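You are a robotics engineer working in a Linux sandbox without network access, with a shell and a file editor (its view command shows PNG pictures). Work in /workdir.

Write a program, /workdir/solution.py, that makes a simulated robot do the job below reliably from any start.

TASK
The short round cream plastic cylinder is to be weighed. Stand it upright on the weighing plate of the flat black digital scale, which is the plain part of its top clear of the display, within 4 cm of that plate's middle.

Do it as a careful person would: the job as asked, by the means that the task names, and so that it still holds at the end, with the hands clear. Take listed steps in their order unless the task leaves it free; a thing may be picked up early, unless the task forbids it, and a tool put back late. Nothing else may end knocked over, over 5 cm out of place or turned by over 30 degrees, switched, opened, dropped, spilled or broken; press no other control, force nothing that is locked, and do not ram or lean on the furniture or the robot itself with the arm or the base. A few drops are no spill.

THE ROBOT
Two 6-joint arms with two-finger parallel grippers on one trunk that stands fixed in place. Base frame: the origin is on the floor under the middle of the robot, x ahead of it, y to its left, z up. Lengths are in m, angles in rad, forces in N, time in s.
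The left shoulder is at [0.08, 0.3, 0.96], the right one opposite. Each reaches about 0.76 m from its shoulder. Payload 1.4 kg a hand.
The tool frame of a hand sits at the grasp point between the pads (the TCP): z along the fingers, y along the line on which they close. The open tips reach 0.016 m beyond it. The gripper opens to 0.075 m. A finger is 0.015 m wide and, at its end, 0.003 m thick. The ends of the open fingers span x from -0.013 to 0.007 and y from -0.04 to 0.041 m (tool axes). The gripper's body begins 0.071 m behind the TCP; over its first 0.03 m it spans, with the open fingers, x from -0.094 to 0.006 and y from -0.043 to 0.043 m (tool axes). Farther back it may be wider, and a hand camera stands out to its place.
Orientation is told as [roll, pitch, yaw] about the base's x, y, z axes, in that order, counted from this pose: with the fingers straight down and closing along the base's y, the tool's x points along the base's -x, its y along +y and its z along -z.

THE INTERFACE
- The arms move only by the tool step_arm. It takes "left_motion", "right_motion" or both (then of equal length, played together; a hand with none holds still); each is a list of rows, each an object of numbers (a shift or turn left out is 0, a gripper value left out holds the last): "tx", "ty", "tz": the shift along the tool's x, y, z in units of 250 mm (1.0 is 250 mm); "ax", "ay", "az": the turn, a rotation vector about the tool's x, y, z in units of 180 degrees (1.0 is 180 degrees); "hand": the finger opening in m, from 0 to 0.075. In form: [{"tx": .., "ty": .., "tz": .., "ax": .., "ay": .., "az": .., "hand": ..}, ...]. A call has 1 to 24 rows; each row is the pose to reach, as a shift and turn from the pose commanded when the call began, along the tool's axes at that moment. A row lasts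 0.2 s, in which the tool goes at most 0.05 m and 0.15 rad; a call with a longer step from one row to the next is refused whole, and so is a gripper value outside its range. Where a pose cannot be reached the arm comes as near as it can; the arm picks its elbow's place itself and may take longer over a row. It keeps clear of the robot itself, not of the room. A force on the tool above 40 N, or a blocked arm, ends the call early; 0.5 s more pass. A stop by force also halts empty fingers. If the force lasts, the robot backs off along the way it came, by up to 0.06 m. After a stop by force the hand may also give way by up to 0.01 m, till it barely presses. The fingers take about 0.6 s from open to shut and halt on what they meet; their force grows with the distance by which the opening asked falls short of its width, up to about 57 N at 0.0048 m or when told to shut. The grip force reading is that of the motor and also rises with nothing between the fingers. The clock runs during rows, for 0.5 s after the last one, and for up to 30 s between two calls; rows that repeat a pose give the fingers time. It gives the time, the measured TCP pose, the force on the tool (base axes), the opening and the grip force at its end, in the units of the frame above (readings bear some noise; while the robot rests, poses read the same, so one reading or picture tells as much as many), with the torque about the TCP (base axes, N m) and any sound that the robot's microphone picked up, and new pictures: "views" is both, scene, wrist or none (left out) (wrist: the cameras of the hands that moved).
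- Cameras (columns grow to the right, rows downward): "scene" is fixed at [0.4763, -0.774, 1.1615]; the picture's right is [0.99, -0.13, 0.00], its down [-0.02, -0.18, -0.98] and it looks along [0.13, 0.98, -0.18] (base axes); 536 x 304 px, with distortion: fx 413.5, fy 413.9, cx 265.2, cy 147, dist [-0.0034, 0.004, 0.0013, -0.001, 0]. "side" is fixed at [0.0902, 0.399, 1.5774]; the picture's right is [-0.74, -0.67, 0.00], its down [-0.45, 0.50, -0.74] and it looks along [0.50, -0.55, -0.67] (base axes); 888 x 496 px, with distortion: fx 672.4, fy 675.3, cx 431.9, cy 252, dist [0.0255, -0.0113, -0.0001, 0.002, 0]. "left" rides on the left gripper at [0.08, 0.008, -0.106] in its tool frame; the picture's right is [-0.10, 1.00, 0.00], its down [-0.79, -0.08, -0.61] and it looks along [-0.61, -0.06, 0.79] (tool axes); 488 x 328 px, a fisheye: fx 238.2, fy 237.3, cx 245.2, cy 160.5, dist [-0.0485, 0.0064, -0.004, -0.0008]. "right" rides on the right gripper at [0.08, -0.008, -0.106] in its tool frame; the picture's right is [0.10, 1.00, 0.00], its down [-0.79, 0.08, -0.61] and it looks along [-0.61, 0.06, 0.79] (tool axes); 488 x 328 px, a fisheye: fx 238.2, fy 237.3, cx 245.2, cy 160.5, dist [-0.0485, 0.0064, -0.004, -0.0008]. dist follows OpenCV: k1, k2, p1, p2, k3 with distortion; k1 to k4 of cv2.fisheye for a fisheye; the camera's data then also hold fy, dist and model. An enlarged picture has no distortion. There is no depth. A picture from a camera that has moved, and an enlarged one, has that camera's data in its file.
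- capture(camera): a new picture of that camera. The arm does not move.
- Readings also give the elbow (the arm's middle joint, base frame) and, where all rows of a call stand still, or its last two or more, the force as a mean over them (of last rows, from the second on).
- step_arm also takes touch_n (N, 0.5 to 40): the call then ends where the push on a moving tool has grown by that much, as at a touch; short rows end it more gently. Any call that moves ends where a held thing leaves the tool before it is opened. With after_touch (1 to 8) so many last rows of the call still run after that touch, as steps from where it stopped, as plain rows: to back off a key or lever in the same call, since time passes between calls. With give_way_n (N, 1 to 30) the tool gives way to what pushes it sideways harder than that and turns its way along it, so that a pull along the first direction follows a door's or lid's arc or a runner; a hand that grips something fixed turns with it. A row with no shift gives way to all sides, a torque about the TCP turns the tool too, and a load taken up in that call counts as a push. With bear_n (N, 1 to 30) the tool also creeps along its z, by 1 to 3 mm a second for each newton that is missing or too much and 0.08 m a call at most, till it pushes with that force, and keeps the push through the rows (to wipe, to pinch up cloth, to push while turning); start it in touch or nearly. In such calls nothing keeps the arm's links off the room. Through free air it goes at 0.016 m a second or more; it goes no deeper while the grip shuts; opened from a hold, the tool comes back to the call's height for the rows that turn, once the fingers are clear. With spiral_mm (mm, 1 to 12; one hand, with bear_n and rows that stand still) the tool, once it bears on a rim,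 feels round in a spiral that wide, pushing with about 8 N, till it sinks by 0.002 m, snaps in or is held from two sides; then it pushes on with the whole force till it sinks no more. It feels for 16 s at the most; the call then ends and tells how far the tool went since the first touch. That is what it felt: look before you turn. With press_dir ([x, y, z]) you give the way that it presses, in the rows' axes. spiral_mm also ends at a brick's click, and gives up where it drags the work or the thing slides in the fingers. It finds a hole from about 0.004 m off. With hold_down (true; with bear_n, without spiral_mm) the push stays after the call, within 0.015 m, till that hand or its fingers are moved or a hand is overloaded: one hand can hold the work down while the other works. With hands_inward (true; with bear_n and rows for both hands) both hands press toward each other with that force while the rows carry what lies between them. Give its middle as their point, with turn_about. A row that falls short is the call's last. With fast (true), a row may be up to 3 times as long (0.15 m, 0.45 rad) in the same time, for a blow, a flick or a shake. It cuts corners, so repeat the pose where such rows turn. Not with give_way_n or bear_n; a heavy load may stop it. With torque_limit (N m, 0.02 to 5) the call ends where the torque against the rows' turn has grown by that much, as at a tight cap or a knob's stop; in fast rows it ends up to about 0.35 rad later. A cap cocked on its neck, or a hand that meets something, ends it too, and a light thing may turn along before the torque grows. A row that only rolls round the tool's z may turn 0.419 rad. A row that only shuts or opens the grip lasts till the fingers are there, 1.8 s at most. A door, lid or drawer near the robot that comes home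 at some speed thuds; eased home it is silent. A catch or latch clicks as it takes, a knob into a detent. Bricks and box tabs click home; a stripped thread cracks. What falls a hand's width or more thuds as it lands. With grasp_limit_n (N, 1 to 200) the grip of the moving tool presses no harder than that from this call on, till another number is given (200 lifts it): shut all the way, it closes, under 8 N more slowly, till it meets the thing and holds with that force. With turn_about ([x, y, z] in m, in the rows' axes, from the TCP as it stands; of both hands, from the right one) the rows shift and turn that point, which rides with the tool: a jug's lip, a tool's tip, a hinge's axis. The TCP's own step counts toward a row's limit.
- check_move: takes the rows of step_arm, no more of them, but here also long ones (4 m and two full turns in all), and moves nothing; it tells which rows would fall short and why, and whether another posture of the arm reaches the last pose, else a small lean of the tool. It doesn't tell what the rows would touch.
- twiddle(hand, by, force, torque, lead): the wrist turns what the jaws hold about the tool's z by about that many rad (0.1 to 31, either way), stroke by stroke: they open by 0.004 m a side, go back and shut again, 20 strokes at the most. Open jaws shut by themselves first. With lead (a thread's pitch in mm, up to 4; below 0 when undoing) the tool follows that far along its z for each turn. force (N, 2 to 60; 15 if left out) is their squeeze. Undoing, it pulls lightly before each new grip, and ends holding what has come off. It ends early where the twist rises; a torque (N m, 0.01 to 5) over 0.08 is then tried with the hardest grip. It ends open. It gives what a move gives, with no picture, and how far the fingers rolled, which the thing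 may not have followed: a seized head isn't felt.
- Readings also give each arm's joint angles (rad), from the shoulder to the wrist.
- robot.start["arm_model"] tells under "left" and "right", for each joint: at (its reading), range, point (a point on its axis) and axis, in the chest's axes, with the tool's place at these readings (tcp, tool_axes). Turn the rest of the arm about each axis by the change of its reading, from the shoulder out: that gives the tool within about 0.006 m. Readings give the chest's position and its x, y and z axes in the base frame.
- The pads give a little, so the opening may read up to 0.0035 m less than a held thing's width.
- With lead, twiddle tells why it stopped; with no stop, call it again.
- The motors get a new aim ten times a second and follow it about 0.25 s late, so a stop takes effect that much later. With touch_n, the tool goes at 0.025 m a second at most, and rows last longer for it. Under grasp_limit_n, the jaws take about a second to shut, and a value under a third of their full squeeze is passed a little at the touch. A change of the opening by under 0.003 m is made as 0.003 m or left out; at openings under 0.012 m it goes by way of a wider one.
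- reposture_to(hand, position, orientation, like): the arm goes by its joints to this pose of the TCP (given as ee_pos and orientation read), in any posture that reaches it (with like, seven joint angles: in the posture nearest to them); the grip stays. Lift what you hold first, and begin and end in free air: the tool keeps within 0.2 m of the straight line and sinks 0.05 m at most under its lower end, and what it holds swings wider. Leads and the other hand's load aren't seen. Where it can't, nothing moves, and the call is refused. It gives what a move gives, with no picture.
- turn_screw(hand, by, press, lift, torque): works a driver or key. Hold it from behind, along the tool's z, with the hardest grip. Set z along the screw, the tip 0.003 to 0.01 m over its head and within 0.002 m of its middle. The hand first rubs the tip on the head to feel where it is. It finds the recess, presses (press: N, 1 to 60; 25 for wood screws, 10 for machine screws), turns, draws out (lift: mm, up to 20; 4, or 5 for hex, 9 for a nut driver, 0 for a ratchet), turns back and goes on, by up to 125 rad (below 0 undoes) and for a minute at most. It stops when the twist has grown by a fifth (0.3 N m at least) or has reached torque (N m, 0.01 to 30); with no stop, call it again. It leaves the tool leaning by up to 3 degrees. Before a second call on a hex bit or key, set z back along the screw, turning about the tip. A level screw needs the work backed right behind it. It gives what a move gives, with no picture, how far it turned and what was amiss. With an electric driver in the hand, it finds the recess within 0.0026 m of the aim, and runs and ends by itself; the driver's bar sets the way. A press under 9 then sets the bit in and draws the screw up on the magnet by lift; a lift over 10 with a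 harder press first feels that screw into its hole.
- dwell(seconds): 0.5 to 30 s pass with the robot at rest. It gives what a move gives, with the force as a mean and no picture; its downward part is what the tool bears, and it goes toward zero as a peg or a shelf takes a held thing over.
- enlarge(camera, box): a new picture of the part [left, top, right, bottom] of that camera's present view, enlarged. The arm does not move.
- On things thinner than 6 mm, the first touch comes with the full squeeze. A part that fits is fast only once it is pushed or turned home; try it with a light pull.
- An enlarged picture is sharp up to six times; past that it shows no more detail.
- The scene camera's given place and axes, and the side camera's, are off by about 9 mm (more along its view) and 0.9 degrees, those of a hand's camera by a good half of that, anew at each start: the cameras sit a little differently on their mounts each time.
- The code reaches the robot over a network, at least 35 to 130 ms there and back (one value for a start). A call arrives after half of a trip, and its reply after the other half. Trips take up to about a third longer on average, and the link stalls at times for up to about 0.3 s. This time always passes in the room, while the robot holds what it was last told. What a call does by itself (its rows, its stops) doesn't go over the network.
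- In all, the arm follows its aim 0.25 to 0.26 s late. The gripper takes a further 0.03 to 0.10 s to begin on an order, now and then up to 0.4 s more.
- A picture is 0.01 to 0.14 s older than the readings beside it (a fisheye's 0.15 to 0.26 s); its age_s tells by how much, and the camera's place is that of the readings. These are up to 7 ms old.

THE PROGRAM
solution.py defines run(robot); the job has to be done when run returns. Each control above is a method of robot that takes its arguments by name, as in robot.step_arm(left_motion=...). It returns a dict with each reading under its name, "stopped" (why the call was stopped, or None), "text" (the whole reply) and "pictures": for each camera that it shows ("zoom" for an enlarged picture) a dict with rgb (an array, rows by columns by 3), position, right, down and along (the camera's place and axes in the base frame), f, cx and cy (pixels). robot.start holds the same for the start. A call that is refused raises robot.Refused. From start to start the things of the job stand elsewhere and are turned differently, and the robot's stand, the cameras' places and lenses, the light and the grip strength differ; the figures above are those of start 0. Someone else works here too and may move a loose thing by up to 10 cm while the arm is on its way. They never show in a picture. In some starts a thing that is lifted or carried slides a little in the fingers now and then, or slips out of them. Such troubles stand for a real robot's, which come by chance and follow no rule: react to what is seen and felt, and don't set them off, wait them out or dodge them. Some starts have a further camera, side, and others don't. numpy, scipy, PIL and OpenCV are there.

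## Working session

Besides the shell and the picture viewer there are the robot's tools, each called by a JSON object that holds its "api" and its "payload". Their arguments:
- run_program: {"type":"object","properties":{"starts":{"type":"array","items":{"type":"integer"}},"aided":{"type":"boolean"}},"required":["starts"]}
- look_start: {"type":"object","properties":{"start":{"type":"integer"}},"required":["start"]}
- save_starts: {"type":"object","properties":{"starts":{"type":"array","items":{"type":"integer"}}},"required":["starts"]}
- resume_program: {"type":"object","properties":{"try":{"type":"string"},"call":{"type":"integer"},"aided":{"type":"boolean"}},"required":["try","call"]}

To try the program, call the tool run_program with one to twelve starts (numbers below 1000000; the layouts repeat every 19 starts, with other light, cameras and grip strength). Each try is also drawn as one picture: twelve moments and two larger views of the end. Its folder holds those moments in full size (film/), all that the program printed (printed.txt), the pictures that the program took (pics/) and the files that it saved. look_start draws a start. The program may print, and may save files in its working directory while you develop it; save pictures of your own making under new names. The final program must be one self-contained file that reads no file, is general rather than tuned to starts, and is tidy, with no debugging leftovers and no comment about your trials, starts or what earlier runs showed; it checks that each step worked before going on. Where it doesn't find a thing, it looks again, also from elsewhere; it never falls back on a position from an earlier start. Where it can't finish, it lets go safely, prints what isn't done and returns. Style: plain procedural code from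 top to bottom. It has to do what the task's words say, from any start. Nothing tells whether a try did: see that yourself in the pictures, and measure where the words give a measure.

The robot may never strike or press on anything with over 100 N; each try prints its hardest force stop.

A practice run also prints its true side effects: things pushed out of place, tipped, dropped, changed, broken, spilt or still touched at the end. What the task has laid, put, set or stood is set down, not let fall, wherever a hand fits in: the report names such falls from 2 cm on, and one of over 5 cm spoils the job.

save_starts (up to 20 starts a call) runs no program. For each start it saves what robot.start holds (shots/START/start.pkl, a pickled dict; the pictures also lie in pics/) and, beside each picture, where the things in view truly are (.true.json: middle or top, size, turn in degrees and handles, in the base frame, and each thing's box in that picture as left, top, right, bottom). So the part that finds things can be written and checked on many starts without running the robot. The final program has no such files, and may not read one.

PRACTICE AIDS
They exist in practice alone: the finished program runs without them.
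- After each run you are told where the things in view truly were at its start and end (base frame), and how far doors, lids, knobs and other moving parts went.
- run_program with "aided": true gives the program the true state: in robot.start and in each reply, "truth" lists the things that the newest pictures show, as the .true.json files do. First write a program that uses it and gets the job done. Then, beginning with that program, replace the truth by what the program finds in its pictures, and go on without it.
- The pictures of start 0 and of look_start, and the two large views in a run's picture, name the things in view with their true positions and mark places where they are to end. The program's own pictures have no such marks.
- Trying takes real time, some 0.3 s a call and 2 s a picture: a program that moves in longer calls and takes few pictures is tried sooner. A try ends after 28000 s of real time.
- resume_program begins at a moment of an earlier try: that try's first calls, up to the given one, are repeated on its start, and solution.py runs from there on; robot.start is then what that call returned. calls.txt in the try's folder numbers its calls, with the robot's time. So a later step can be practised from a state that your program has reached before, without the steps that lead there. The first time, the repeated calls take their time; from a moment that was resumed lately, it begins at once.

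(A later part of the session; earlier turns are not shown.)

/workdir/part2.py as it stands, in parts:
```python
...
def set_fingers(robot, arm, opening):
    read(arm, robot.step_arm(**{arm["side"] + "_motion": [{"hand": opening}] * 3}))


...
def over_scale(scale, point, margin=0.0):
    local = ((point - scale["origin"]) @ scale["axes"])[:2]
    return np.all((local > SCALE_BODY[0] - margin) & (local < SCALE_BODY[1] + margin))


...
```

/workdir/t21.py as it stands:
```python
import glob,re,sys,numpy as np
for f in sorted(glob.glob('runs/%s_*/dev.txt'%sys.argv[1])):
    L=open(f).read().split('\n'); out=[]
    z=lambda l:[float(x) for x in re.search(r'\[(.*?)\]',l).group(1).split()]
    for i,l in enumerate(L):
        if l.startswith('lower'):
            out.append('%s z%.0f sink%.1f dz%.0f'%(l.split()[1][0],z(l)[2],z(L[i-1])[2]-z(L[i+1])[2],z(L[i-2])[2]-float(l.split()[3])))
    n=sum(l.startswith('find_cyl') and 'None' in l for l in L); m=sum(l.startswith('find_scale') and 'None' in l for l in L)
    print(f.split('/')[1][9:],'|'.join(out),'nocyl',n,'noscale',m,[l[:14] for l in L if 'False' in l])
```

{"api": "run_program", "payload": {"starts": [112,131,150,169,188,113,132,114,115,116,117,118], "aided": true}}

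```text
start 112: the program ran to its end; ended at 64 s after 49 calls; force stops 0; side effects: none; picture: runs/011_start112/film.png
truly, at the start (base frame, m): nylon drift middle [0.567, -0.049, 0.878], turned 29.0 degrees; kitchen scale pan top [0.67, 0.168, 0.878], turned 0.0 degrees; pedal spanner middle [0.6, 0.355, 0.868], turned 2.0 degrees; 8 mm spanner middle [0.578, -0.3, 0.863], turned 90.0 degrees; whip chain middle [0.601, -0.355, 0.864], turned to -0.0 degrees (shut -80.0, open 80.0); whip chain middle [0.6, -0.385, 0.864], turned to 0.0 degrees (shut -80.0, open 80.0); socket middle [0.61, -0.285, 0.773], turned 0.0 degrees; whip chain middle [0.628, -0.401, 0.864], turned to -0.0 degrees (shut -80.0, open 80.0); 28 mm ball bearing middle [0.61, -0.17, 0.863], turned 0.0 degrees; socket middle [0.622, -0.235, 0.773], turned 30.0 degrees; whip chain middle [0.659, -0.366, 0.864], turned to 0.0 degrees (shut -80.0, open 80.0); bit tray middle [0.633, -0.235, 0.77], turned 0.0 degrees; whip chain middle [0.657, -0.39, 0.864], turned to -0.0 degrees (shut -80.0, open 80.0); small tub middle [0.65, 0.215, 0.772], turned 0.0 degrees; adjustable spanner middle [0.595, 0.48, 0.773], turned 95.0 degrees; kitchen scale middle [0.67, 0.15, 0.869], turned 0.0 degrees
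truly, at the end (base frame, m): nylon drift middle [0.673, 0.167, 0.895], turned 51.0 degrees; kitchen scale pan top [0.67, 0.168, 0.878], turned 0.0 degrees; pedal spanner middle [0.6, 0.355, 0.868], turned 2.0 degrees; 8 mm spanner middle [0.578, -0.3, 0.863], turned 90.0 degrees; whip chain middle [0.601, -0.355, 0.864], turned to -0.0 degrees (shut -80.0, open 80.0); whip chain middle [0.6, -0.385, 0.864], turned to 0.0 degrees (shut -80.0, open 80.0); whip chain middle [0.628, -0.401, 0.864], turned to -0.0 degrees (shut -80.0, open 80.0); 28 mm ball bearing middle [0.61, -0.17, 0.863], turned 0.0 degrees; whip chain middle [0.659, -0.366, 0.864], turned to 0.0 degrees (shut -80.0, open 80.0); whip chain middle [0.657, -0.39, 0.864], turned to -0.0 degrees (shut -80.0, open 80.0); kitchen scale middle [0.67, 0.15, 0.869], turned 0.0 degrees; g clamp middle [0.65, 0.5, 0.873], turned 80.0 degrees; pliers middle [0.698, -0.432, 0.868], turned -175.0 degrees; bit tray middle [0.633, -0.235, 0.77], turned 0.0 degrees; adjustable spanner middle [0.595, 0.48, 0.773], turned 95.0 degrees; chain whip middle [0.74, -0.325, 0.865], turned 2.0 degrees
truly, parts that move: whip chain turns from -80 (shut) to 80 (open) degrees: -0 at the start, -0 to -0 on the way, -0 at the end; whip chain turns from -80 (shut) to 80 (open) degrees: 0 at the start, 0 to 0 on the way, 0 at the end; whip chain turns from -80 (shut) to 80 (open) degrees: -0 at the start, -0 to -0 on the way, -0 at the end; whip chain turns from -80 (shut) to 80 (open) degrees: 0 at the start, 0 to 0 on the way, 0 at the end; whip chain turns from -80 (shut) to 80 (open) degrees: -0 at the start, -0 to -0 on the way, -0 at the end; kitchen scale tare button slides from 0 (shut) to 2 (open) mm: -0 at the start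, -0 to -0 on the way, -0 at the end
The cylinder stands upright on the middle of the weighing plate.

start 131: the program ran to its end; ended at 65 s after 50 calls; force stops 0; side effects: none; picture: runs/011_start131/film.png
truly, at the start (base frame, m): nylon drift middle [0.567, -0.049, 0.878], turned 29.0 degrees; kitchen scale pan top [0.67, 0.168, 0.878], turned 0.0 degrees; pedal spanner middle [0.6, 0.355, 0.868], turned 2.0 degrees; 8 mm spanner middle [0.578, -0.3, 0.863], turned 90.0 degrees; whip chain middle [0.601, -0.355, 0.864], turned to -0.0 degrees (shut -80.0, open 80.0); whip chain middle [0.6, -0.385, 0.864], turned to 0.0 degrees (shut -80.0, open 80.0); socket middle [0.61, -0.285, 0.773], turned 0.0 degrees; 28 mm ball bearing middle [0.61, -0.17, 0.863], turned 0.0 degrees; whip chain middle [0.628, -0.401, 0.864], turned to -0.0 degrees (shut -80.0, open 80.0); socket middle [0.622, -0.235, 0.773], turned 30.0 degrees; whip chain middle [0.659, -0.366, 0.864], turned to 0.0 degrees (shut -80.0, open 80.0); bit tray middle [0.633, -0.235, 0.77], turned 0.0 degrees; whip chain middle [0.657, -0.39, 0.864], turned to -0.0 degrees (shut -80.0, open 80.0); socket middle [0.634, -0.185, 0.773], turned 60.0 degrees; small tub middle [0.65, 0.215, 0.772], turned 0.0 degrees; adjustable spanner middle [0.595, 0.48, 0.773], turned 95.0 degrees
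truly, at the end (base frame, m): nylon drift middle [0.677, 0.169, 0.895], turned 51.0 degrees; kitchen scale pan top [0.67, 0.168, 0.878], turned 0.0 degrees; pedal spanner middle [0.6, 0.355, 0.868], turned 2.0 degrees; 8 mm spanner middle [0.578, -0.3, 0.863], turned 90.0 degrees; whip chain middle [0.601, -0.355, 0.864], turned to -0.0 degrees (shut -80.0, open 80.0); whip chain middle [0.6, -0.385, 0.864], turned to 0.0 degrees (shut -80.0, open 80.0); whip chain middle [0.628, -0.401, 0.864], turned to -0.0 degrees (shut -80.0, open 80.0); 28 mm ball bearing middle [0.61, -0.17, 0.863], turned 0.0 degrees; whip chain middle [0.659, -0.366, 0.864], turned to 0.0 degrees (shut -80.0, open 80.0); whip chain middle [0.657, -0.39, 0.864], turned to -0.0 degrees (shut -80.0, open 80.0); kitchen scale middle [0.67, 0.15, 0.869], turned 0.0 degrees; g clamp middle [0.65, 0.5, 0.873], turned 80.0 degrees; pliers middle [0.698, -0.432, 0.868], turned -175.0 degrees; bit tray middle [0.633, -0.235, 0.77], turned 0.0 degrees; adjustable spanner middle [0.595, 0.48, 0.773], turned 95.0 degrees; chain whip middle [0.74, -0.325, 0.865], turned 2.0 degrees
truly, parts that move: whip chain turns from -80 (shut) to 80 (open) degrees: -0 at the start, -0 to -0 on the way, -0 at the end; whip chain turns from -80 (shut) to 80 (open) degrees: 0 at the start, 0 to 0 on the way, 0 at the end; whip chain turns from -80 (shut) to 80 (open) degrees: -0 at the start, -0 to -0 on the way, -0 at the end; whip chain turns from -80 (shut) to 80 (open) degrees: 0 at the start, 0 to 0 on the way, 0 at the end; whip chain turns from -80 (shut) to 80 (open) degrees: -0 at the start, -0 to -0 on the way, -0 at the end; kitchen scale tare button slides from 0 (shut) to 2 (open) mm: -0 at the start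, -0 to -0 on the way, -0 at the end
The cylinder stands upright on the middle of the weighing plate.

start 150: the program ran to its end; ended at 75 s after 62 calls; force stops 0; side effects: none; picture: runs/011_start150/film.png
truly, at the start (base frame, m): nylon drift middle [0.567, -0.049, 0.878], turned 29.0 degrees; kitchen scale pan top [0.67, 0.168, 0.878], turned 0.0 degrees; pedal spanner middle [0.6, 0.355, 0.868], turned 2.0 degrees; 8 mm spanner middle [0.578, -0.3, 0.863], turned 90.0 degrees; whip chain middle [0.601, -0.355, 0.864], turned to -0.0 degrees (shut -80.0, open 80.0); whip chain middle [0.6, -0.385, 0.864], turned to 0.0 degrees (shut -80.0, open 80.0); socket middle [0.61, -0.285, 0.773], turned 0.0 degrees; whip chain middle [0.628, -0.401, 0.864], turned to -0.0 degrees (shut -80.0, open 80.0); 28 mm ball bearing middle [0.61, -0.17, 0.863], turned 0.0 degrees; socket middle [0.622, -0.235, 0.773], turned 30.0 degrees; whip chain middle [0.659, -0.366, 0.864], turned to 0.0 degrees (shut -80.0, open 80.0); bit tray middle [0.633, -0.235, 0.77], turned 0.0 degrees; whip chain middle [0.657, -0.39, 0.864], turned to -0.0 degrees (shut -80.0, open 80.0); socket middle [0.634, -0.185, 0.773], turned 60.0 degrees; small tub middle [0.65, 0.215, 0.772], turned 0.0 degrees; adjustable spanner middle [0.595, 0.48, 0.773], turned 95.0 degrees
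truly, at the end (base frame, m): nylon drift middle [0.683, 0.166, 0.895], turned 45.0 degrees; kitchen scale pan top [0.67, 0.168, 0.878], turned 0.0 degrees; pedal spanner middle [0.6, 0.355, 0.868], turned 2.0 degrees; 8 mm spanner middle [0.578, -0.3, 0.863], turned 90.0 degrees; whip chain middle [0.601, -0.355, 0.864], turned to -0.0 degrees (shut -80.0, open 80.0); whip chain middle [0.6, -0.385, 0.864], turned to 0.0 degrees (shut -80.0, open 80.0); whip chain middle [0.628, -0.401, 0.864], turned to -0.0 degrees (shut -80.0, open 80.0); 28 mm ball bearing middle [0.61, -0.17, 0.863], turned 0.0 degrees; whip chain middle [0.659, -0.366, 0.864], turned to 0.0 degrees (shut -80.0, open 80.0); whip chain middle [0.657, -0.39, 0.864], turned to -0.0 degrees (shut -80.0, open 80.0); kitchen scale middle [0.67, 0.15, 0.869], turned 0.0 degrees; g clamp middle [0.65, 0.5, 0.873], turned 80.0 degrees; pliers middle [0.698, -0.432, 0.868], turned -175.0 degrees; bit tray middle [0.633, -0.235, 0.77], turned 0.0 degrees; adjustable spanner middle [0.595, 0.48, 0.773], turned 95.0 degrees; chain whip middle [0.74, -0.325, 0.865], turned 2.0 degrees
truly, parts that move: whip chain turns from -80 (shut) to 80 (open) degrees: -0 at the start, -0 to -0 on the way, -0 at the end; whip chain turns from -80 (shut) to 80 (open) degrees: 0 at the start, 0 to 0 on the way, 0 at the end; whip chain turns from -80 (shut) to 80 (open) degrees: -0 at the start, -0 to -0 on the way, -0 at the end; whip chain turns from -80 (shut) to 80 (open) degrees: 0 at the start, 0 to 0 on the way, 0 at the end; whip chain turns from -80 (shut) to 80 (open) degrees: -0 at the start, -0 to -0 on the way, -0 at the end; kitchen scale tare button slides from 0 (shut) to 2 (open) mm: -0 at the start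, -0 to -0 on the way, -0 at the end
The cylinder stands upright on the middle of the weighing plate.

start 169: the program ran to its end; ended at 66 s after 53 calls; force stops 0; side effects: none; picture: runs/011_start169/film.png
truly, at the start (base frame, m): nylon drift middle [0.567, -0.049, 0.878], turned 29.0 degrees; kitchen scale pan top [0.67, 0.168, 0.878], turned 0.0 degrees; pedal spanner middle [0.6, 0.355, 0.868], turned 2.0 degrees; 8 mm spanner middle [0.578, -0.3, 0.863], turned 90.0 degrees; whip chain middle [0.601, -0.355, 0.864], turned to -0.0 degrees (shut -80.0, open 80.0); whip chain middle [0.6, -0.385, 0.864], turned to 0.0 degrees (shut -80.0, open 80.0); socket middle [0.61, -0.285, 0.773], turned 0.0 degrees; 28 mm ball bearing middle [0.61, -0.17, 0.863], turned 0.0 degrees; whip chain middle [0.628, -0.401, 0.864], turned to -0.0 degrees (shut -80.0, open 80.0); socket middle [0.622, -0.235, 0.773], turned 30.0 degrees; whip chain middle [0.659, -0.366, 0.864], turned to 0.0 degrees (shut -80.0, open 80.0); bit tray middle [0.633, -0.235, 0.77], turned 0.0 degrees; whip chain middle [0.657, -0.39, 0.864], turned to -0.0 degrees (shut -80.0, open 80.0); socket middle [0.634, -0.185, 0.773], turned 60.0 degrees; small tub middle [0.65, 0.215, 0.772], turned 0.0 degrees; adjustable spanner middle [0.595, 0.48, 0.773], turned 95.0 degrees
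truly, at the end (base frame, m): nylon drift middle [0.679, 0.165, 0.895], turned 51.0 degrees; kitchen scale pan top [0.67, 0.168, 0.878], turned 0.0 degrees; pedal spanner middle [0.6, 0.355, 0.868], turned 2.0 degrees; 8 mm spanner middle [0.578, -0.3, 0.863], turned 90.0 degrees; whip chain middle [0.601, -0.355, 0.864], turned to -0.0 degrees (shut -80.0, open 80.0); whip chain middle [0.6, -0.385, 0.864], turned to 0.0 degrees (shut -80.0, open 80.0); whip chain middle [0.628, -0.401, 0.864], turned to -0.0 degrees (shut -80.0, open 80.0); 28 mm ball bearing middle [0.61, -0.17, 0.863], turned 0.0 degrees; whip chain middle [0.659, -0.366, 0.864], turned to 0.0 degrees (shut -80.0, open 80.0); whip chain middle [0.657, -0.39, 0.864], turned to -0.0 degrees (shut -80.0, open 80.0); kitchen scale middle [0.67, 0.15, 0.869], turned 0.0 degrees; g clamp middle [0.65, 0.5, 0.873], turned 80.0 degrees; pliers middle [0.698, -0.432, 0.868], turned -175.0 degrees; bit tray middle [0.633, -0.235, 0.77], turned 0.0 degrees; adjustable spanner middle [0.595, 0.48, 0.773], turned 95.0 degrees; chain whip middle [0.74, -0.325, 0.865], turned 2.0 degrees
truly, parts that move: whip chain turns from -80 (shut) to 80 (open) degrees: -0 at the start, -0 to -0 on the way, -0 at the end; whip chain turns from -80 (shut) to 80 (open) degrees: 0 at the start, 0 to 0 on the way, 0 at the end; whip chain turns from -80 (shut) to 80 (open) degrees: -0 at the start, -0 to -0 on the way, -0 at the end; whip chain turns from -80 (shut) to 80 (open) degrees: 0 at the start, 0 to 0 on the way, 0 at the end; whip chain turns from -80 (shut) to 80 (open) degrees: -0 at the start, -0 to -0 on the way, -0 at the end; kitchen scale tare button slides from 0 (shut) to 2 (open) mm: -0 at the start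, -0 to -0 on the way, -0 at the end
The cylinder stands upright on the middle of the weighing plate.

start 188: the program ran to its end; ended at 64 s after 50 calls; force stops 0; side effects: none; picture: runs/011_start188/film.png
truly, at the start (base frame, m): nylon drift middle [0.567, -0.049, 0.878], turned 29.0 degrees; kitchen scale pan top [0.67, 0.168, 0.878], turned 0.0 degrees; pedal spanner middle [0.6, 0.355, 0.868], turned 2.0 degrees; 8 mm spanner middle [0.578, -0.3, 0.863], turned 90.0 degrees; whip chain middle [0.601, -0.355, 0.864], turned to -0.0 degrees (shut -80.0, open 80.0); whip chain middle [0.6, -0.385, 0.864], turned to 0.0 degrees (shut -80.0, open 80.0); socket middle [0.61, -0.285, 0.773], turned 0.0 degrees; 28 mm ball bearing middle [0.61, -0.17, 0.863], turned 0.0 degrees; whip chain middle [0.628, -0.401, 0.864], turned to -0.0 degrees (shut -80.0, open 80.0); socket middle [0.622, -0.235, 0.773], turned 30.0 degrees; whip chain middle [0.659, -0.366, 0.864], turned to 0.0 degrees (shut -80.0, open 80.0); bit tray middle [0.633, -0.235, 0.77], turned 0.0 degrees; whip chain middle [0.657, -0.39, 0.864], turned to -0.0 degrees (shut -80.0, open 80.0); socket middle [0.634, -0.185, 0.773], turned 60.0 degrees; small tub middle [0.65, 0.215, 0.772], turned 0.0 degrees; adjustable spanner middle [0.595, 0.48, 0.773], turned 95.0 degrees
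truly, at the end (base frame, m): nylon drift middle [0.674, 0.168, 0.895], turned 52.0 degrees; kitchen scale pan top [0.67, 0.168, 0.878], turned 0.0 degrees; pedal spanner middle [0.6, 0.355, 0.868], turned 2.0 degrees; 8 mm spanner middle [0.578, -0.3, 0.863], turned 90.0 degrees; whip chain middle [0.601, -0.355, 0.864], turned to -0.0 degrees (shut -80.0, open 80.0); whip chain middle [0.6, -0.385, 0.864], turned to 0.0 degrees (shut -80.0, open 80.0); whip chain middle [0.628, -0.401, 0.864], turned to -0.0 degrees (shut -80.0, open 80.0); 28 mm ball bearing middle [0.61, -0.17, 0.863], turned 0.0 degrees; whip chain middle [0.659, -0.366, 0.864], turned to 0.0 degrees (shut -80.0, open 80.0); whip chain middle [0.657, -0.39, 0.864], turned to -0.0 degrees (shut -80.0, open 80.0); kitchen scale middle [0.67, 0.15, 0.869], turned 0.0 degrees; g clamp middle [0.65, 0.5, 0.873], turned 80.0 degrees; pliers middle [0.698, -0.432, 0.868], turned -175.0 degrees; bit tray middle [0.633, -0.235, 0.77], turned 0.0 degrees; adjustable spanner middle [0.595, 0.48, 0.773], turned 95.0 degrees; chain whip middle [0.74, -0.325, 0.865], turned 2.0 degrees
truly, parts that move: whip chain turns from -80 (shut) to 80 (open) degrees: -0 at the start, -0 to -0 on the way, -0 at the end; whip chain turns from -80 (shut) to 80 (open) degrees: 0 at the start, 0 to 0 on the way, 0 at the end; whip chain turns from -80 (shut) to 80 (open) degrees: -0 at the start, -0 to -0 on the way, -0 at the end; whip chain turns from -80 (shut) to 80 (open) degrees: 0 at the start, 0 to 0 on the way, 0 at the end; whip chain turns from -80 (shut) to 80 (open) degrees: -0 at the start, -0 to -0 on the way, -0 at the end; kitchen scale tare button slides from 0 (shut) to 2 (open) mm: -0 at the start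, -0 to -0 on the way, -0 at the end
The cylinder stands upright on the middle of the weighing plate.

start 113: the program ran to its end; ended at 135 s after 112 calls; force stops 0; side effects: none; picture: runs/011_start113/film.png
truly, at the start (base frame, m): nylon drift middle [0.628, -0.092, 0.877], turned -163.0 degrees; kitchen scale pan top [0.67, 0.118, 0.878], turned 0.0 degrees; pedal spanner middle [0.6, 0.305, 0.868], turned 2.0 degrees; 8 mm spanner middle [0.578, -0.35, 0.863], turned 90.0 degrees; 28 mm ball bearing middle [0.61, -0.22, 0.863], turned 0.0 degrees; whip chain middle [0.601, -0.405, 0.864], turned to -0.0 degrees (shut -80.0, open 80.0); socket middle [0.61, -0.335, 0.773], turned 0.0 degrees; whip chain middle [0.6, -0.435, 0.864], turned to 0.0 degrees (shut -80.0, open 80.0); socket middle [0.622, -0.285, 0.773], turned 30.0 degrees; bit tray middle [0.633, -0.285, 0.77], turned 0.0 degrees; adjustable spanner middle [0.595, 0.43, 0.773], turned 95.0 degrees; whip chain middle [0.628, -0.451, 0.864], turned to -0.0 degrees (shut -80.0, open 80.0); whip chain middle [0.659, -0.416, 0.864], turned to 0.0 degrees (shut -80.0, open 80.0); g clamp middle [0.65, 0.45, 0.873], turned 80.0 degrees; whip chain middle [0.657, -0.44, 0.864], turned to -0.0 degrees (shut -80.0, open 80.0); socket middle [0.61, -0.125, 0.773], turned 0.0 degrees
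truly, at the end (base frame, m): nylon drift middle [0.68, 0.118, 0.895], turned -145.0 degrees; kitchen scale pan top [0.67, 0.118, 0.878], turned 0.0 degrees; pedal spanner middle [0.6, 0.305, 0.868], turned 2.0 degrees; 8 mm spanner middle [0.578, -0.35, 0.863], turned 90.0 degrees; 28 mm ball bearing middle [0.61, -0.22, 0.863], turned 0.0 degrees; whip chain middle [0.601, -0.405, 0.864], turned to -0.0 degrees (shut -80.0, open 80.0); whip chain middle [0.6, -0.435, 0.864], turned to 0.0 degrees (shut -80.0, open 80.0); whip chain middle [0.628, -0.451, 0.864], turned to -0.0 degrees (shut -80.0, open 80.0); whip chain middle [0.659, -0.416, 0.864], turned to 0.0 degrees (shut -80.0, open 80.0); whip chain middle [0.657, -0.44, 0.864], turned to -0.0 degrees (shut -80.0, open 80.0); g clamp middle [0.65, 0.45, 0.873], turned 80.0 degrees; bit tray middle [0.633, -0.285, 0.77], turned 0.0 degrees; adjustable spanner middle [0.595, 0.43, 0.773], turned 95.0 degrees; kitchen scale middle [0.67, 0.1, 0.869], turned 0.0 degrees; pliers middle [0.698, -0.482, 0.868], turned -175.0 degrees; chain whip middle [0.74, -0.375, 0.865], turned 2.0 degrees
truly, parts that move: whip chain turns from -80 (shut) to 80 (open) degrees: -0 at the start, -0 to -0 on the way, -0 at the end; whip chain turns from -80 (shut) to 80 (open) degrees: 0 at the start, 0 to 0 on the way, 0 at the end; whip chain turns from -80 (shut) to 80 (open) degrees: -0 at the start, -0 to -0 on the way, -0 at the end; whip chain turns from -80 (shut) to 80 (open) degrees: 0 at the start, 0 to 0 on the way, 0 at the end; whip chain turns from -80 (shut) to 80 (open) degrees: -0 at the start, -0 to -0 on the way, -0 at the end; kitchen scale tare button slides from 0 (shut) to 2 (open) mm: -0 at the start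, -0 to -0 on the way, -0 at the end; whip chain turns from -80 (shut) to 80 (open) degrees: -0 at the start, -0 to -0 on the way, -0 at the end; upper jockey wheel turns from 0 (shut) to 360 (open) degrees: -0.1 at the start, -0.1 to -0.1 on the way, -0.1 at the end
The cylinder stands upright on the middle of the weighing plate.

start 132: the program ran to its end; ended at 144 s after 112 calls; force stops 0; side effects: none; picture: runs/011_start132/film.png
truly, at the start (base frame, m): nylon drift middle [0.628, -0.092, 0.877], turned -163.0 degrees; kitchen scale pan top [0.67, 0.118, 0.878], turned 0.0 degrees; pedal spanner middle [0.6, 0.305, 0.868], turned 2.0 degrees; 8 mm spanner middle [0.578, -0.35, 0.863], turned 90.0 degrees; 28 mm ball bearing middle [0.61, -0.22, 0.863], turned 0.0 degrees; whip chain middle [0.601, -0.405, 0.864], turned to -0.0 degrees (shut -80.0, open 80.0); socket middle [0.61, -0.335, 0.773], turned 0.0 degrees; whip chain middle [0.6, -0.435, 0.864], turned to 0.0 degrees (shut -80.0, open 80.0); socket middle [0.622, -0.285, 0.773], turned 30.0 degrees; bit tray middle [0.633, -0.285, 0.77], turned 0.0 degrees; socket middle [0.634, -0.235, 0.773], turned 60.0 degrees; adjustable spanner middle [0.595, 0.43, 0.773], turned 95.0 degrees; whip chain middle [0.628, -0.451, 0.864], turned to -0.0 degrees (shut -80.0, open 80.0); whip chain middle [0.659, -0.416, 0.864], turned to 0.0 degrees (shut -80.0, open 80.0); g clamp middle [0.65, 0.45, 0.873], turned 80.0 degrees; whip chain middle [0.657, -0.44, 0.864], turned to -0.0 degrees (shut -80.0, open 80.0)
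truly, at the end (base frame, m): nylon drift middle [0.681, 0.119, 0.895], turned -143.0 degrees; kitchen scale pan top [0.67, 0.118, 0.878], turned 0.0 degrees; pedal spanner middle [0.6, 0.305, 0.868], turned 2.0 degrees; 8 mm spanner middle [0.578, -0.35, 0.863], turned 90.0 degrees; 28 mm ball bearing middle [0.61, -0.22, 0.863], turned 0.0 degrees; whip chain middle [0.601, -0.405, 0.864], turned to -0.0 degrees (shut -80.0, open 80.0); whip chain middle [0.6, -0.435, 0.864], turned to 0.0 degrees (shut -80.0, open 80.0); whip chain middle [0.628, -0.451, 0.864], turned to -0.0 degrees (shut -80.0, open 80.0); whip chain middle [0.659, -0.416, 0.864], turned to 0.0 degrees (shut -80.0, open 80.0); g clamp middle [0.65, 0.45, 0.873], turned 80.0 degrees; whip chain middle [0.657, -0.44, 0.864], turned to -0.0 degrees (shut -80.0, open 80.0); bit tray middle [0.633, -0.285, 0.77], turned 0.0 degrees; adjustable spanner middle [0.595, 0.43, 0.773], turned 95.0 degrees; kitchen scale middle [0.67, 0.1, 0.869], turned 0.0 degrees; pliers middle [0.698, -0.482, 0.868], turned -175.0 degrees; tape measure middle [0.78, 0.32, 0.893], turned 30.0 degrees
truly, parts that move: whip chain turns from -80 (shut) to 80 (open) degrees: -0 at the start, -0 to -0 on the way, -0 at the end; whip chain turns from -80 (shut) to 80 (open) degrees: 0 at the start, 0 to 0 on the way, 0 at the end; whip chain turns from -80 (shut) to 80 (open) degrees: -0 at the start, -0 to -0 on the way, -0 at the end; whip chain turns from -80 (shut) to 80 (open) degrees: 0 at the start, 0 to 0 on the way, 0 at the end; whip chain turns from -80 (shut) to 80 (open) degrees: -0 at the start, -0 to -0 on the way, -0 at the end; kitchen scale tare button slides from 0 (shut) to 2 (open) mm: -0 at the start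, -0 to -0 on the way, -0 at the end; whip chain turns from -80 (shut) to 80 (open) degrees: -0 at the start, -0 to -0 on the way, -0 at the end; brake pad box lid turns from 0 (shut) to 150 (open) degrees: -0 at the start, -0 to -0 on the way, -0 at the end
The cylinder stands upright on the middle of the weighing plate.

start 114: the program ran to its end; ended at 63 s after 50 calls; force stops 0; side effects: none; picture: runs/011_start114/film.png
truly, at the start (base frame, m): nylon drift middle [0.533, -0.109, 0.877], turned 16.0 degrees; kitchen scale pan top [0.62, 0.118, 0.878], turned 0.0 degrees; pedal spanner middle [0.55, 0.305, 0.868], turned 2.0 degrees; 8 mm spanner middle [0.528, -0.35, 0.863], turned 90.0 degrees; 28 mm ball bearing middle [0.56, -0.22, 0.863], turned 0.0 degrees; whip chain middle [0.551, -0.405, 0.864], turned to -0.0 degrees (shut -80.0, open 80.0); socket middle [0.56, -0.335, 0.773], turned 0.0 degrees; whip chain middle [0.55, -0.435, 0.864], turned to 0.0 degrees (shut -80.0, open 80.0); socket middle [0.572, -0.285, 0.773], turned 30.0 degrees; bit tray middle [0.583, -0.285, 0.77], turned 0.0 degrees; adjustable spanner middle [0.545, 0.43, 0.773], turned 95.0 degrees; whip chain middle [0.578, -0.451, 0.864], turned to -0.0 degrees (shut -80.0, open 80.0); whip chain middle [0.609, -0.416, 0.864], turned to 0.0 degrees (shut -80.0, open 80.0); g clamp middle [0.6, 0.45, 0.873], turned 80.0 degrees; whip chain middle [0.607, -0.44, 0.864], turned to -0.0 degrees (shut -80.0, open 80.0); small tub middle [0.6, 0.165, 0.772], turned 0.0 degrees
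truly, at the end (base frame, m): nylon drift middle [0.631, 0.113, 0.895], turned 39.0 degrees; kitchen scale pan top [0.62, 0.118, 0.878], turned 0.0 degrees; pedal spanner middle [0.55, 0.305, 0.868], turned 2.0 degrees; 8 mm spanner middle [0.528, -0.35, 0.863], turned 90.0 degrees; 28 mm ball bearing middle [0.56, -0.22, 0.863], turned 0.0 degrees; whip chain middle [0.551, -0.405, 0.864], turned to -0.0 degrees (shut -80.0, open 80.0); whip chain middle [0.55, -0.435, 0.864], turned to 0.0 degrees (shut -80.0, open 80.0); whip chain middle [0.578, -0.451, 0.864], turned to -0.0 degrees (shut -80.0, open 80.0); whip chain middle [0.609, -0.416, 0.864], turned to 0.0 degrees (shut -80.0, open 80.0); g clamp middle [0.6, 0.45, 0.873], turned 80.0 degrees; whip chain middle [0.607, -0.44, 0.864], turned to -0.0 degrees (shut -80.0, open 80.0); kitchen scale middle [0.62, 0.1, 0.869], turned 0.0 degrees; adjustable spanner middle [0.545, 0.43, 0.773], turned 95.0 degrees; bit tray middle [0.583, -0.285, 0.77], turned 0.0 degrees; tape measure middle [0.73, 0.32, 0.893], turned 30.0 degrees; pliers middle [0.648, -0.482, 0.868], turned -175.0 degrees
truly, parts that move: whip chain turns from -80 (shut) to 80 (open) degrees: -0 at the start, -0 to -0 on the way, -0 at the end; whip chain turns from -80 (shut) to 80 (open) degrees: 0 at the start, 0 to 0 on the way, 0 at the end; whip chain turns from -80 (shut) to 80 (open) degrees: -0 at the start, -0 to -0 on the way, -0 at the end; whip chain turns from -80 (shut) to 80 (open) degrees: 0 at the start, 0 to 0 on the way, 0 at the end; whip chain turns from -80 (shut) to 80 (open) degrees: -0 at the start, -0 to -0 on the way, -0 at the end; kitchen scale tare button slides from 0 (shut) to 2 (open) mm: -0 at the start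, -0 to -0 on the way, -0 at the end
The cylinder stands upright on the middle of the weighing plate.

start 115: the program ran to its end; ended at 137 s after 110 calls; force stops 0; side effects: none; picture: runs/011_start115/film.png
truly, at the start (base frame, m): nylon drift middle [0.562, -0.119, 0.877], turned -176.0 degrees; kitchen scale pan top [0.62, 0.118, 0.878], turned 0.0 degrees; pedal spanner middle [0.55, 0.305, 0.868], turned 2.0 degrees; 8 mm spanner middle [0.528, -0.35, 0.863], turned 90.0 degrees; 28 mm ball bearing middle [0.56, -0.22, 0.863], turned 0.0 degrees; whip chain middle [0.551, -0.405, 0.864], turned to -0.0 degrees (shut -80.0, open 80.0); socket middle [0.56, -0.335, 0.773], turned 0.0 degrees; whip chain middle [0.55, -0.435, 0.864], turned to 0.0 degrees (shut -80.0, open 80.0); socket middle [0.572, -0.285, 0.773], turned 30.0 degrees; bit tray middle [0.583, -0.285, 0.77], turned 0.0 degrees; adjustable spanner middle [0.545, 0.43, 0.773], turned 95.0 degrees; whip chain middle [0.578, -0.451, 0.864], turned to -0.0 degrees (shut -80.0, open 80.0); whip chain middle [0.609, -0.416, 0.864], turned to 0.0 degrees (shut -80.0, open 80.0); whip chain middle [0.607, -0.44, 0.864], turned to -0.0 degrees (shut -80.0, open 80.0); g clamp middle [0.6, 0.45, 0.873], turned 80.0 degrees; small tub middle [0.6, 0.165, 0.772], turned 0.0 degrees
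truly, at the end (base frame, m): nylon drift middle [0.631, 0.119, 0.895], turned -154.0 degrees; kitchen scale pan top [0.62, 0.118, 0.878], turned 0.0 degrees; pedal spanner middle [0.55, 0.305, 0.868], turned 2.0 degrees; 8 mm spanner middle [0.528, -0.35, 0.863], turned 90.0 degrees; 28 mm ball bearing middle [0.56, -0.22, 0.863], turned 0.0 degrees; whip chain middle [0.551, -0.405, 0.864], turned to -0.0 degrees (shut -80.0, open 80.0); whip chain middle [0.55, -0.435, 0.864], turned to 0.0 degrees (shut -80.0, open 80.0); whip chain middle [0.578, -0.451, 0.864], turned to -0.0 degrees (shut -80.0, open 80.0); whip chain middle [0.609, -0.416, 0.864], turned to 0.0 degrees (shut -80.0, open 80.0); g clamp middle [0.6, 0.45, 0.873], turned 80.0 degrees; whip chain middle [0.607, -0.44, 0.864], turned to -0.0 degrees (shut -80.0, open 80.0); bit tray middle [0.583, -0.285, 0.77], turned 0.0 degrees; kitchen scale middle [0.62, 0.1, 0.869], turned 0.0 degrees; pliers middle [0.648, -0.482, 0.868], turned -175.0 degrees; tape measure middle [0.73, 0.32, 0.893], turned 30.0 degrees; chain whip middle [0.69, -0.375, 0.865], turned 2.0 degrees
truly, parts that move: whip chain turns from -80 (shut) to 80 (open) degrees: -0 at the start, -0 to -0 on the way, -0 at the end; whip chain turns from -80 (shut) to 80 (open) degrees: 0 at the start, 0 to 0 on the way, 0 at the end; whip chain turns from -80 (shut) to 80 (open) degrees: -0 at the start, -0 to -0 on the way, -0 at the end; whip chain turns from -80 (shut) to 80 (open) degrees: 0 at the start, 0 to 0 on the way, 0 at the end; whip chain turns from -80 (shut) to 80 (open) degrees: -0 at the start, -0 to -0 on the way, -0 at the end; kitchen scale tare button slides from 0 (shut) to 2 (open) mm: -0 at the start, -0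 to -0 on the way, -0 at the end; derailleur cage turns from 0 (shut) to 100 (open) degrees: -0 at the start, -0 to -0 on the way, -0 at the end; brake pad box lid turns from 0 (shut) to 150 (open) degrees: -0 at the start, -0 to -0 on the way, -0 at the end
The cylinder stands upright on the middle of the weighing plate.

start 116: the program ran to its end; ended at 134 s after 109 calls; force stops 0; side effects: none; picture: runs/011_start116/film.png
truly, at the start (base frame, m): nylon drift middle [0.586, -0.113, 0.877], turned -7.0 degrees; kitchen scale pan top [0.62, 0.118, 0.878], turned 0.0 degrees; pedal spanner middle [0.55, 0.305, 0.868], turned 2.0 degrees; 8 mm spanner middle [0.528, -0.35, 0.863], turned 90.0 degrees; 28 mm ball bearing middle [0.56, -0.22, 0.863], turned 0.0 degrees; whip chain middle [0.551, -0.405, 0.864], turned to -0.0 degrees (shut -80.0, open 80.0); socket middle [0.56, -0.335, 0.773], turned 0.0 degrees; whip chain middle [0.55, -0.435, 0.864], turned to 0.0 degrees (shut -80.0, open 80.0); bit tray middle [0.583, -0.285, 0.77], turned 0.0 degrees; whip chain middle [0.578, -0.451, 0.864], turned to -0.0 degrees (shut -80.0, open 80.0); adjustable spanner middle [0.545, 0.43, 0.773], turned 95.0 degrees; whip chain middle [0.609, -0.416, 0.864], turned to 0.0 degrees (shut -80.0, open 80.0); whip chain middle [0.607, -0.44, 0.864], turned to -0.0 degrees (shut -80.0, open 80.0); g clamp middle [0.6, 0.45, 0.873], turned 80.0 degrees; small tub middle [0.6, 0.165, 0.772], turned 0.0 degrees; kitchen scale middle [0.62, 0.1, 0.869], turned 0.0 degrees
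truly, at the end (base frame, m): nylon drift middle [0.631, 0.114, 0.895], turned 15.0 degrees; kitchen scale pan top [0.62, 0.118, 0.878], turned 0.0 degrees; pedal spanner middle [0.55, 0.305, 0.868], turned 2.0 degrees; 8 mm spanner middle [0.528, -0.35, 0.863], turned 90.0 degrees; 28 mm ball bearing middle [0.56, -0.22, 0.863], turned 0.0 degrees; whip chain middle [0.551, -0.405, 0.864], turned to -0.0 degrees (shut -80.0, open 80.0); whip chain middle [0.55, -0.435, 0.864], turned to 0.0 degrees (shut -80.0, open 80.0); whip chain middle [0.609, -0.416, 0.864], turned to 0.0 degrees (shut -80.0, open 80.0); whip chain middle [0.578, -0.451, 0.864], turned to -0.0 degrees (shut -80.0, open 80.0); g clamp middle [0.6, 0.45, 0.873], turned 80.0 degrees; whip chain middle [0.607, -0.44, 0.864], turned to -0.0 degrees (shut -80.0, open 80.0); bit tray middle [0.583, -0.285, 0.77], turned 0.0 degrees; kitchen scale middle [0.62, 0.1, 0.869], turned 0.0 degrees; pliers middle [0.648, -0.482, 0.868], turned -175.0 degrees; tape measure middle [0.73, 0.32, 0.893], turned 30.0 degrees; chain whip middle [0.69, -0.375, 0.865], turned 2.0 degrees
truly, parts that move: whip chain turns from -80 (shut) to 80 (open) degrees: -0 at the start, -0 to -0 on the way, -0 at the end; whip chain turns from -80 (shut) to 80 (open) degrees: 0 at the start, 0 to 0 on the way, 0 at the end; whip chain turns from -80 (shut) to 80 (open) degrees: -0 at the start, -0 to -0 on the way, -0 at the end; whip chain turns from -80 (shut) to 80 (open) degrees: 0 at the start, 0 to 0 on the way, 0 at the end; whip chain turns from -80 (shut) to 80 (open) degrees: -0 at the start, -0 to -0 on the way, -0 at the end; kitchen scale tare button slides from 0 (shut) to 2 (open) mm: -0 at the start, -0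 to -0 on the way, -0 at the end; whip chain turns from -80 (shut) to 80 (open) degrees: -0 at the start, -0 to -0 on the way, -0 at the end; brake pad box lid turns from 0 (shut) to 150 (open) degrees: -0 at the start, -0 to -0 on the way, -0 at the end
The cylinder stands upright on the middle of the weighing plate.

start 117: the program ran to its end; ended at 132 s after 108 calls; force stops 0; side effects: none; picture: runs/011_start117/film.png
truly, at the start (base frame, m): nylon drift middle [0.554, -0.093, 0.877], turned 0.0 degrees; kitchen scale pan top [0.62, 0.118, 0.878], turned 0.0 degrees; pedal spanner middle [0.55, 0.305, 0.868], turned 2.0 degrees; 8 mm spanner middle [0.528, -0.35, 0.863], turned 90.0 degrees; 28 mm ball bearing middle [0.56, -0.22, 0.863], turned 0.0 degrees; whip chain middle [0.551, -0.405, 0.864], turned to -0.0 degrees (shut -80.0, open 80.0); socket middle [0.56, -0.335, 0.773], turned 0.0 degrees; whip chain middle [0.55, -0.435, 0.864], turned to 0.0 degrees (shut -80.0, open 80.0); bit tray middle [0.583, -0.285, 0.77], turned 0.0 degrees; adjustable spanner middle [0.545, 0.43, 0.773], turned 95.0 degrees; whip chain middle [0.578, -0.451, 0.864], turned to -0.0 degrees (shut -80.0, open 80.0); whip chain middle [0.609, -0.416, 0.864], turned to 0.0 degrees (shut -80.0, open 80.0); g clamp middle [0.6, 0.45, 0.873], turned 80.0 degrees; whip chain middle [0.607, -0.44, 0.864], turned to -0.0 degrees (shut -80.0, open 80.0); small tub middle [0.6, 0.165, 0.772], turned 0.0 degrees; kitchen scale middle [0.62, 0.1, 0.869], turned 0.0 degrees
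truly, at the end (base frame, m): nylon drift middle [0.615, 0.125, 0.895], turned 22.0 degrees; kitchen scale pan top [0.62, 0.118, 0.878], turned 0.0 degrees; pedal spanner middle [0.55, 0.305, 0.868], turned 2.0 degrees; 8 mm spanner middle [0.528, -0.35, 0.863], turned 90.0 degrees; 28 mm ball bearing middle [0.56, -0.22, 0.863], turned 0.0 degrees; whip chain middle [0.551, -0.405, 0.864], turned to -0.0 degrees (shut -80.0, open 80.0); whip chain middle [0.55, -0.435, 0.864], turned to 0.0 degrees (shut -80.0, open 80.0); whip chain middle [0.578, -0.451, 0.864], turned to -0.0 degrees (shut -80.0, open 80.0); whip chain middle [0.609, -0.416, 0.864], turned to 0.0 degrees (shut -80.0, open 80.0); g clamp middle [0.6, 0.45, 0.873], turned 80.0 degrees; whip chain middle [0.607, -0.44, 0.864], turned to -0.0 degrees (shut -80.0, open 80.0); bit tray middle [0.583, -0.285, 0.77], turned 0.0 degrees; kitchen scale middle [0.62, 0.1, 0.869], turned 0.0 degrees; pliers middle [0.648, -0.482, 0.868], turned -175.0 degrees; tape measure middle [0.73, 0.32, 0.893], turned 30.0 degrees; chain whip middle [0.69, -0.375, 0.865], turned 2.0 degrees
truly, parts that move: whip chain turns from -80 (shut) to 80 (open) degrees: -0 at the start, -0 to -0 on the way, -0 at the end; whip chain turns from -80 (shut) to 80 (open) degrees: 0 at the start, 0 to 0 on the way, 0 at the end; whip chain turns from -80 (shut) to 80 (open) degrees: -0 at the start, -0 to -0 on the way, -0 at the end; whip chain turns from -80 (shut) to 80 (open) degrees: 0 at the start, 0 to 0 on the way, 0 at the end; whip chain turns from -80 (shut) to 80 (open) degrees: -0 at the start, -0 to -0 on the way, -0 at the end; kitchen scale tare button slides from 0 (shut) to 2 (open) mm: -0 at the start, -0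 to -0 on the way, -0 at the end; whip chain turns from -80 (shut) to 80 (open) degrees: -0 at the start, -0 to -0 on the way, -0 at the end; brake pad box lid turns from 0 (shut) to 150 (open) degrees: -0 at the start, -0 to -0 on the way, -0 at the end
The cylinder stands upright on the middle of the weighing plate.

start 118: the program ran to its end; ended at 67 s after 56 calls; force stops 0; side effects: none; picture: runs/011_start118/film.png
truly, at the start (base frame, m): nylon drift middle [0.55, -0.132, 0.877], turned 156.0 degrees; kitchen scale pan top [0.62, 0.068, 0.878], turned 0.0 degrees; pedal spanner middle [0.55, 0.255, 0.868], turned 2.0 degrees; 28 mm ball bearing middle [0.56, -0.27, 0.863], turned 0.0 degrees; adjustable spanner middle [0.545, 0.38, 0.773], turned 95.0 degrees; whip chain middle [0.551, -0.455, 0.864], turned to -0.0 degrees (shut -80.0, open 80.0); bit tray middle [0.583, -0.335, 0.77], turned 0.0 degrees; g clamp middle [0.6, 0.4, 0.873], turned 80.0 degrees; whip chain middle [0.55, -0.485, 0.864], turned to 0.0 degrees (shut -80.0, open 80.0); whip chain middle [0.609, -0.466, 0.864], turned to 0.0 degrees (shut -80.0, open 80.0); whip chain middle [0.578, -0.501, 0.864], turned to -0.0 degrees (shut -80.0, open 80.0); whip chain middle [0.607, -0.49, 0.864], turned to -0.0 degrees (shut -80.0, open 80.0); bit tray middle [0.583, -0.115, 0.77], turned 0.0 degrees; derailleur middle [0.581, 0.553, 0.881], turned 170.0 degrees; upper jockey wheel middle [0.544, 0.589, 0.866], turned to -0.1 degrees (shut 0.0, open 360.0); kitchen scale middle [0.62, 0.05, 0.869], turned 0.0 degrees
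truly, at the end (base frame, m): nylon drift middle [0.633, 0.065, 0.895], turned 175.0 degrees; kitchen scale pan top [0.62, 0.068, 0.878], turned 0.0 degrees; pedal spanner middle [0.55, 0.255, 0.868], turned 2.0 degrees; 28 mm ball bearing middle [0.56, -0.27, 0.863], turned 0.0 degrees; 8 mm spanner middle [0.528, -0.4, 0.863], turned 90.0 degrees; g clamp middle [0.6, 0.4, 0.873], turned 80.0 degrees; whip chain middle [0.551, -0.455, 0.864], turned to -0.0 degrees (shut -80.0, open 80.0); whip chain middle [0.55, -0.485, 0.864], turned to 0.0 degrees (shut -80.0, open 80.0); whip chain middle [0.609, -0.466, 0.864], turned to 0.0 degrees (shut -80.0, open 80.0); whip chain middle [0.578, -0.501, 0.864], turned to -0.0 degrees (shut -80.0, open 80.0); whip chain middle [0.607, -0.49, 0.864], turned to -0.0 degrees (shut -80.0, open 80.0); bit tray middle [0.583, -0.335, 0.77], turned 0.0 degrees; tape measure middle [0.73, 0.27, 0.893], turned 30.0 degrees; derailleur middle [0.581, 0.553, 0.881], turned 170.0 degrees; kitchen scale middle [0.62, 0.05, 0.869], turned 0.0 degrees; pedal middle [0.699, 0.464, 0.868], turned -20.0 degrees
truly, parts that move: whip chain turns from -80 (shut) to 80 (open) degrees: -0 at the start, -0 to -0 on the way, -0 at the end; whip chain turns from -80 (shut) to 80 (open) degrees: 0 at the start, 0 to 0 on the way, 0 at the end; whip chain turns from -80 (shut) to 80 (open) degrees: 0 at the start, 0 to 0 on the way, 0 at the end; whip chain turns from -80 (shut) to 80 (open) degrees: -0 at the start, -0 to -0 on the way, -0 at the end; whip chain turns from -80 (shut) to 80 (open) degrees: -0 at the start, -0 to -0 on the way, -0 at the end; upper jockey wheel turns from 0 (shut) to 360 (open) degrees: -0.1 at the start, -0.1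 to -0.1 on the way, -0.1 at the end; kitchen scale tare button slides from 0 (shut) to 2 (open) mm: -0 at the start, -0 to -0 on the way, -0 at the end; brake pad box lid turns from 0 (shut) to 150 (open) degrees: -0 at the start, -0 to -0 on the way, -0 at the end
The cylinder stands upright on the middle of the weighing plate.
```

```bash
cd /workdir; python t21.py 011; cat > branchtest.py <<'E'

_S={'lost':False,'relay':False}
_c=carry
def carry(robot,arm,tcp,lean):
    if not _S['lost']:
        _S['lost']=True; set_fingers(robot,arm,0.07)
    return _c(robot,arm,tcp,lean)
_ll=least_lean
def least_lean(arm,scale,places):
    if not _S['relay']:
        if arm['side']=='right' and over_scale(scale,places[1]): return np.inf
        if arm['side']=='left' and ((places[0]-scale['origin'])@scale['axes'])[1]<-0.11: return np.inf
    return _ll(arm,scale,places)
_t=transfer
def transfer(*a):
    r=_t(*a); _S['relay']|=r; return r
E
cat part1.py part2.py devtail.py branchtest.py > solution.py
```

```text
112 T z896 sink-0.2 dz-2 nocyl 0 noscale 0 []
113 T z896 sink5.1 dz3|T z896 sink2.0 dz1 nocyl 1 noscale 4 []
114 T z896 sink0.3 dz-1 nocyl 0 noscale 0 []
115 T z896 sink3.3 dz2|T z896 sink1.6 dz-0 nocyl 0 noscale 2 []
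116 T z895 sink-1.9 dz2|T z896 sink1.7 dz0 nocyl 1 noscale 2 []
117 T z895 sink2.3 dz5|T z898 sink-0.3 dz4 nocyl 0 noscale 2 []
118 T z896 sink1.3 dz-4 nocyl 0 noscale 0 []
131 T z896 sink-2.5 dz-2 nocyl 0 noscale 0 []
132 T z895 sink2.2 dz3|T z896 sink1.0 dz0 nocyl 0 noscale 2 []
150 T z896 sink1.8 dz-1 nocyl 0 noscale 0 []
169 T z897 sink2.5 dz2 nocyl 0 noscale 0 []
188 T z896 sink-0.6 dz-0 nocyl 0 noscale 0 []
```

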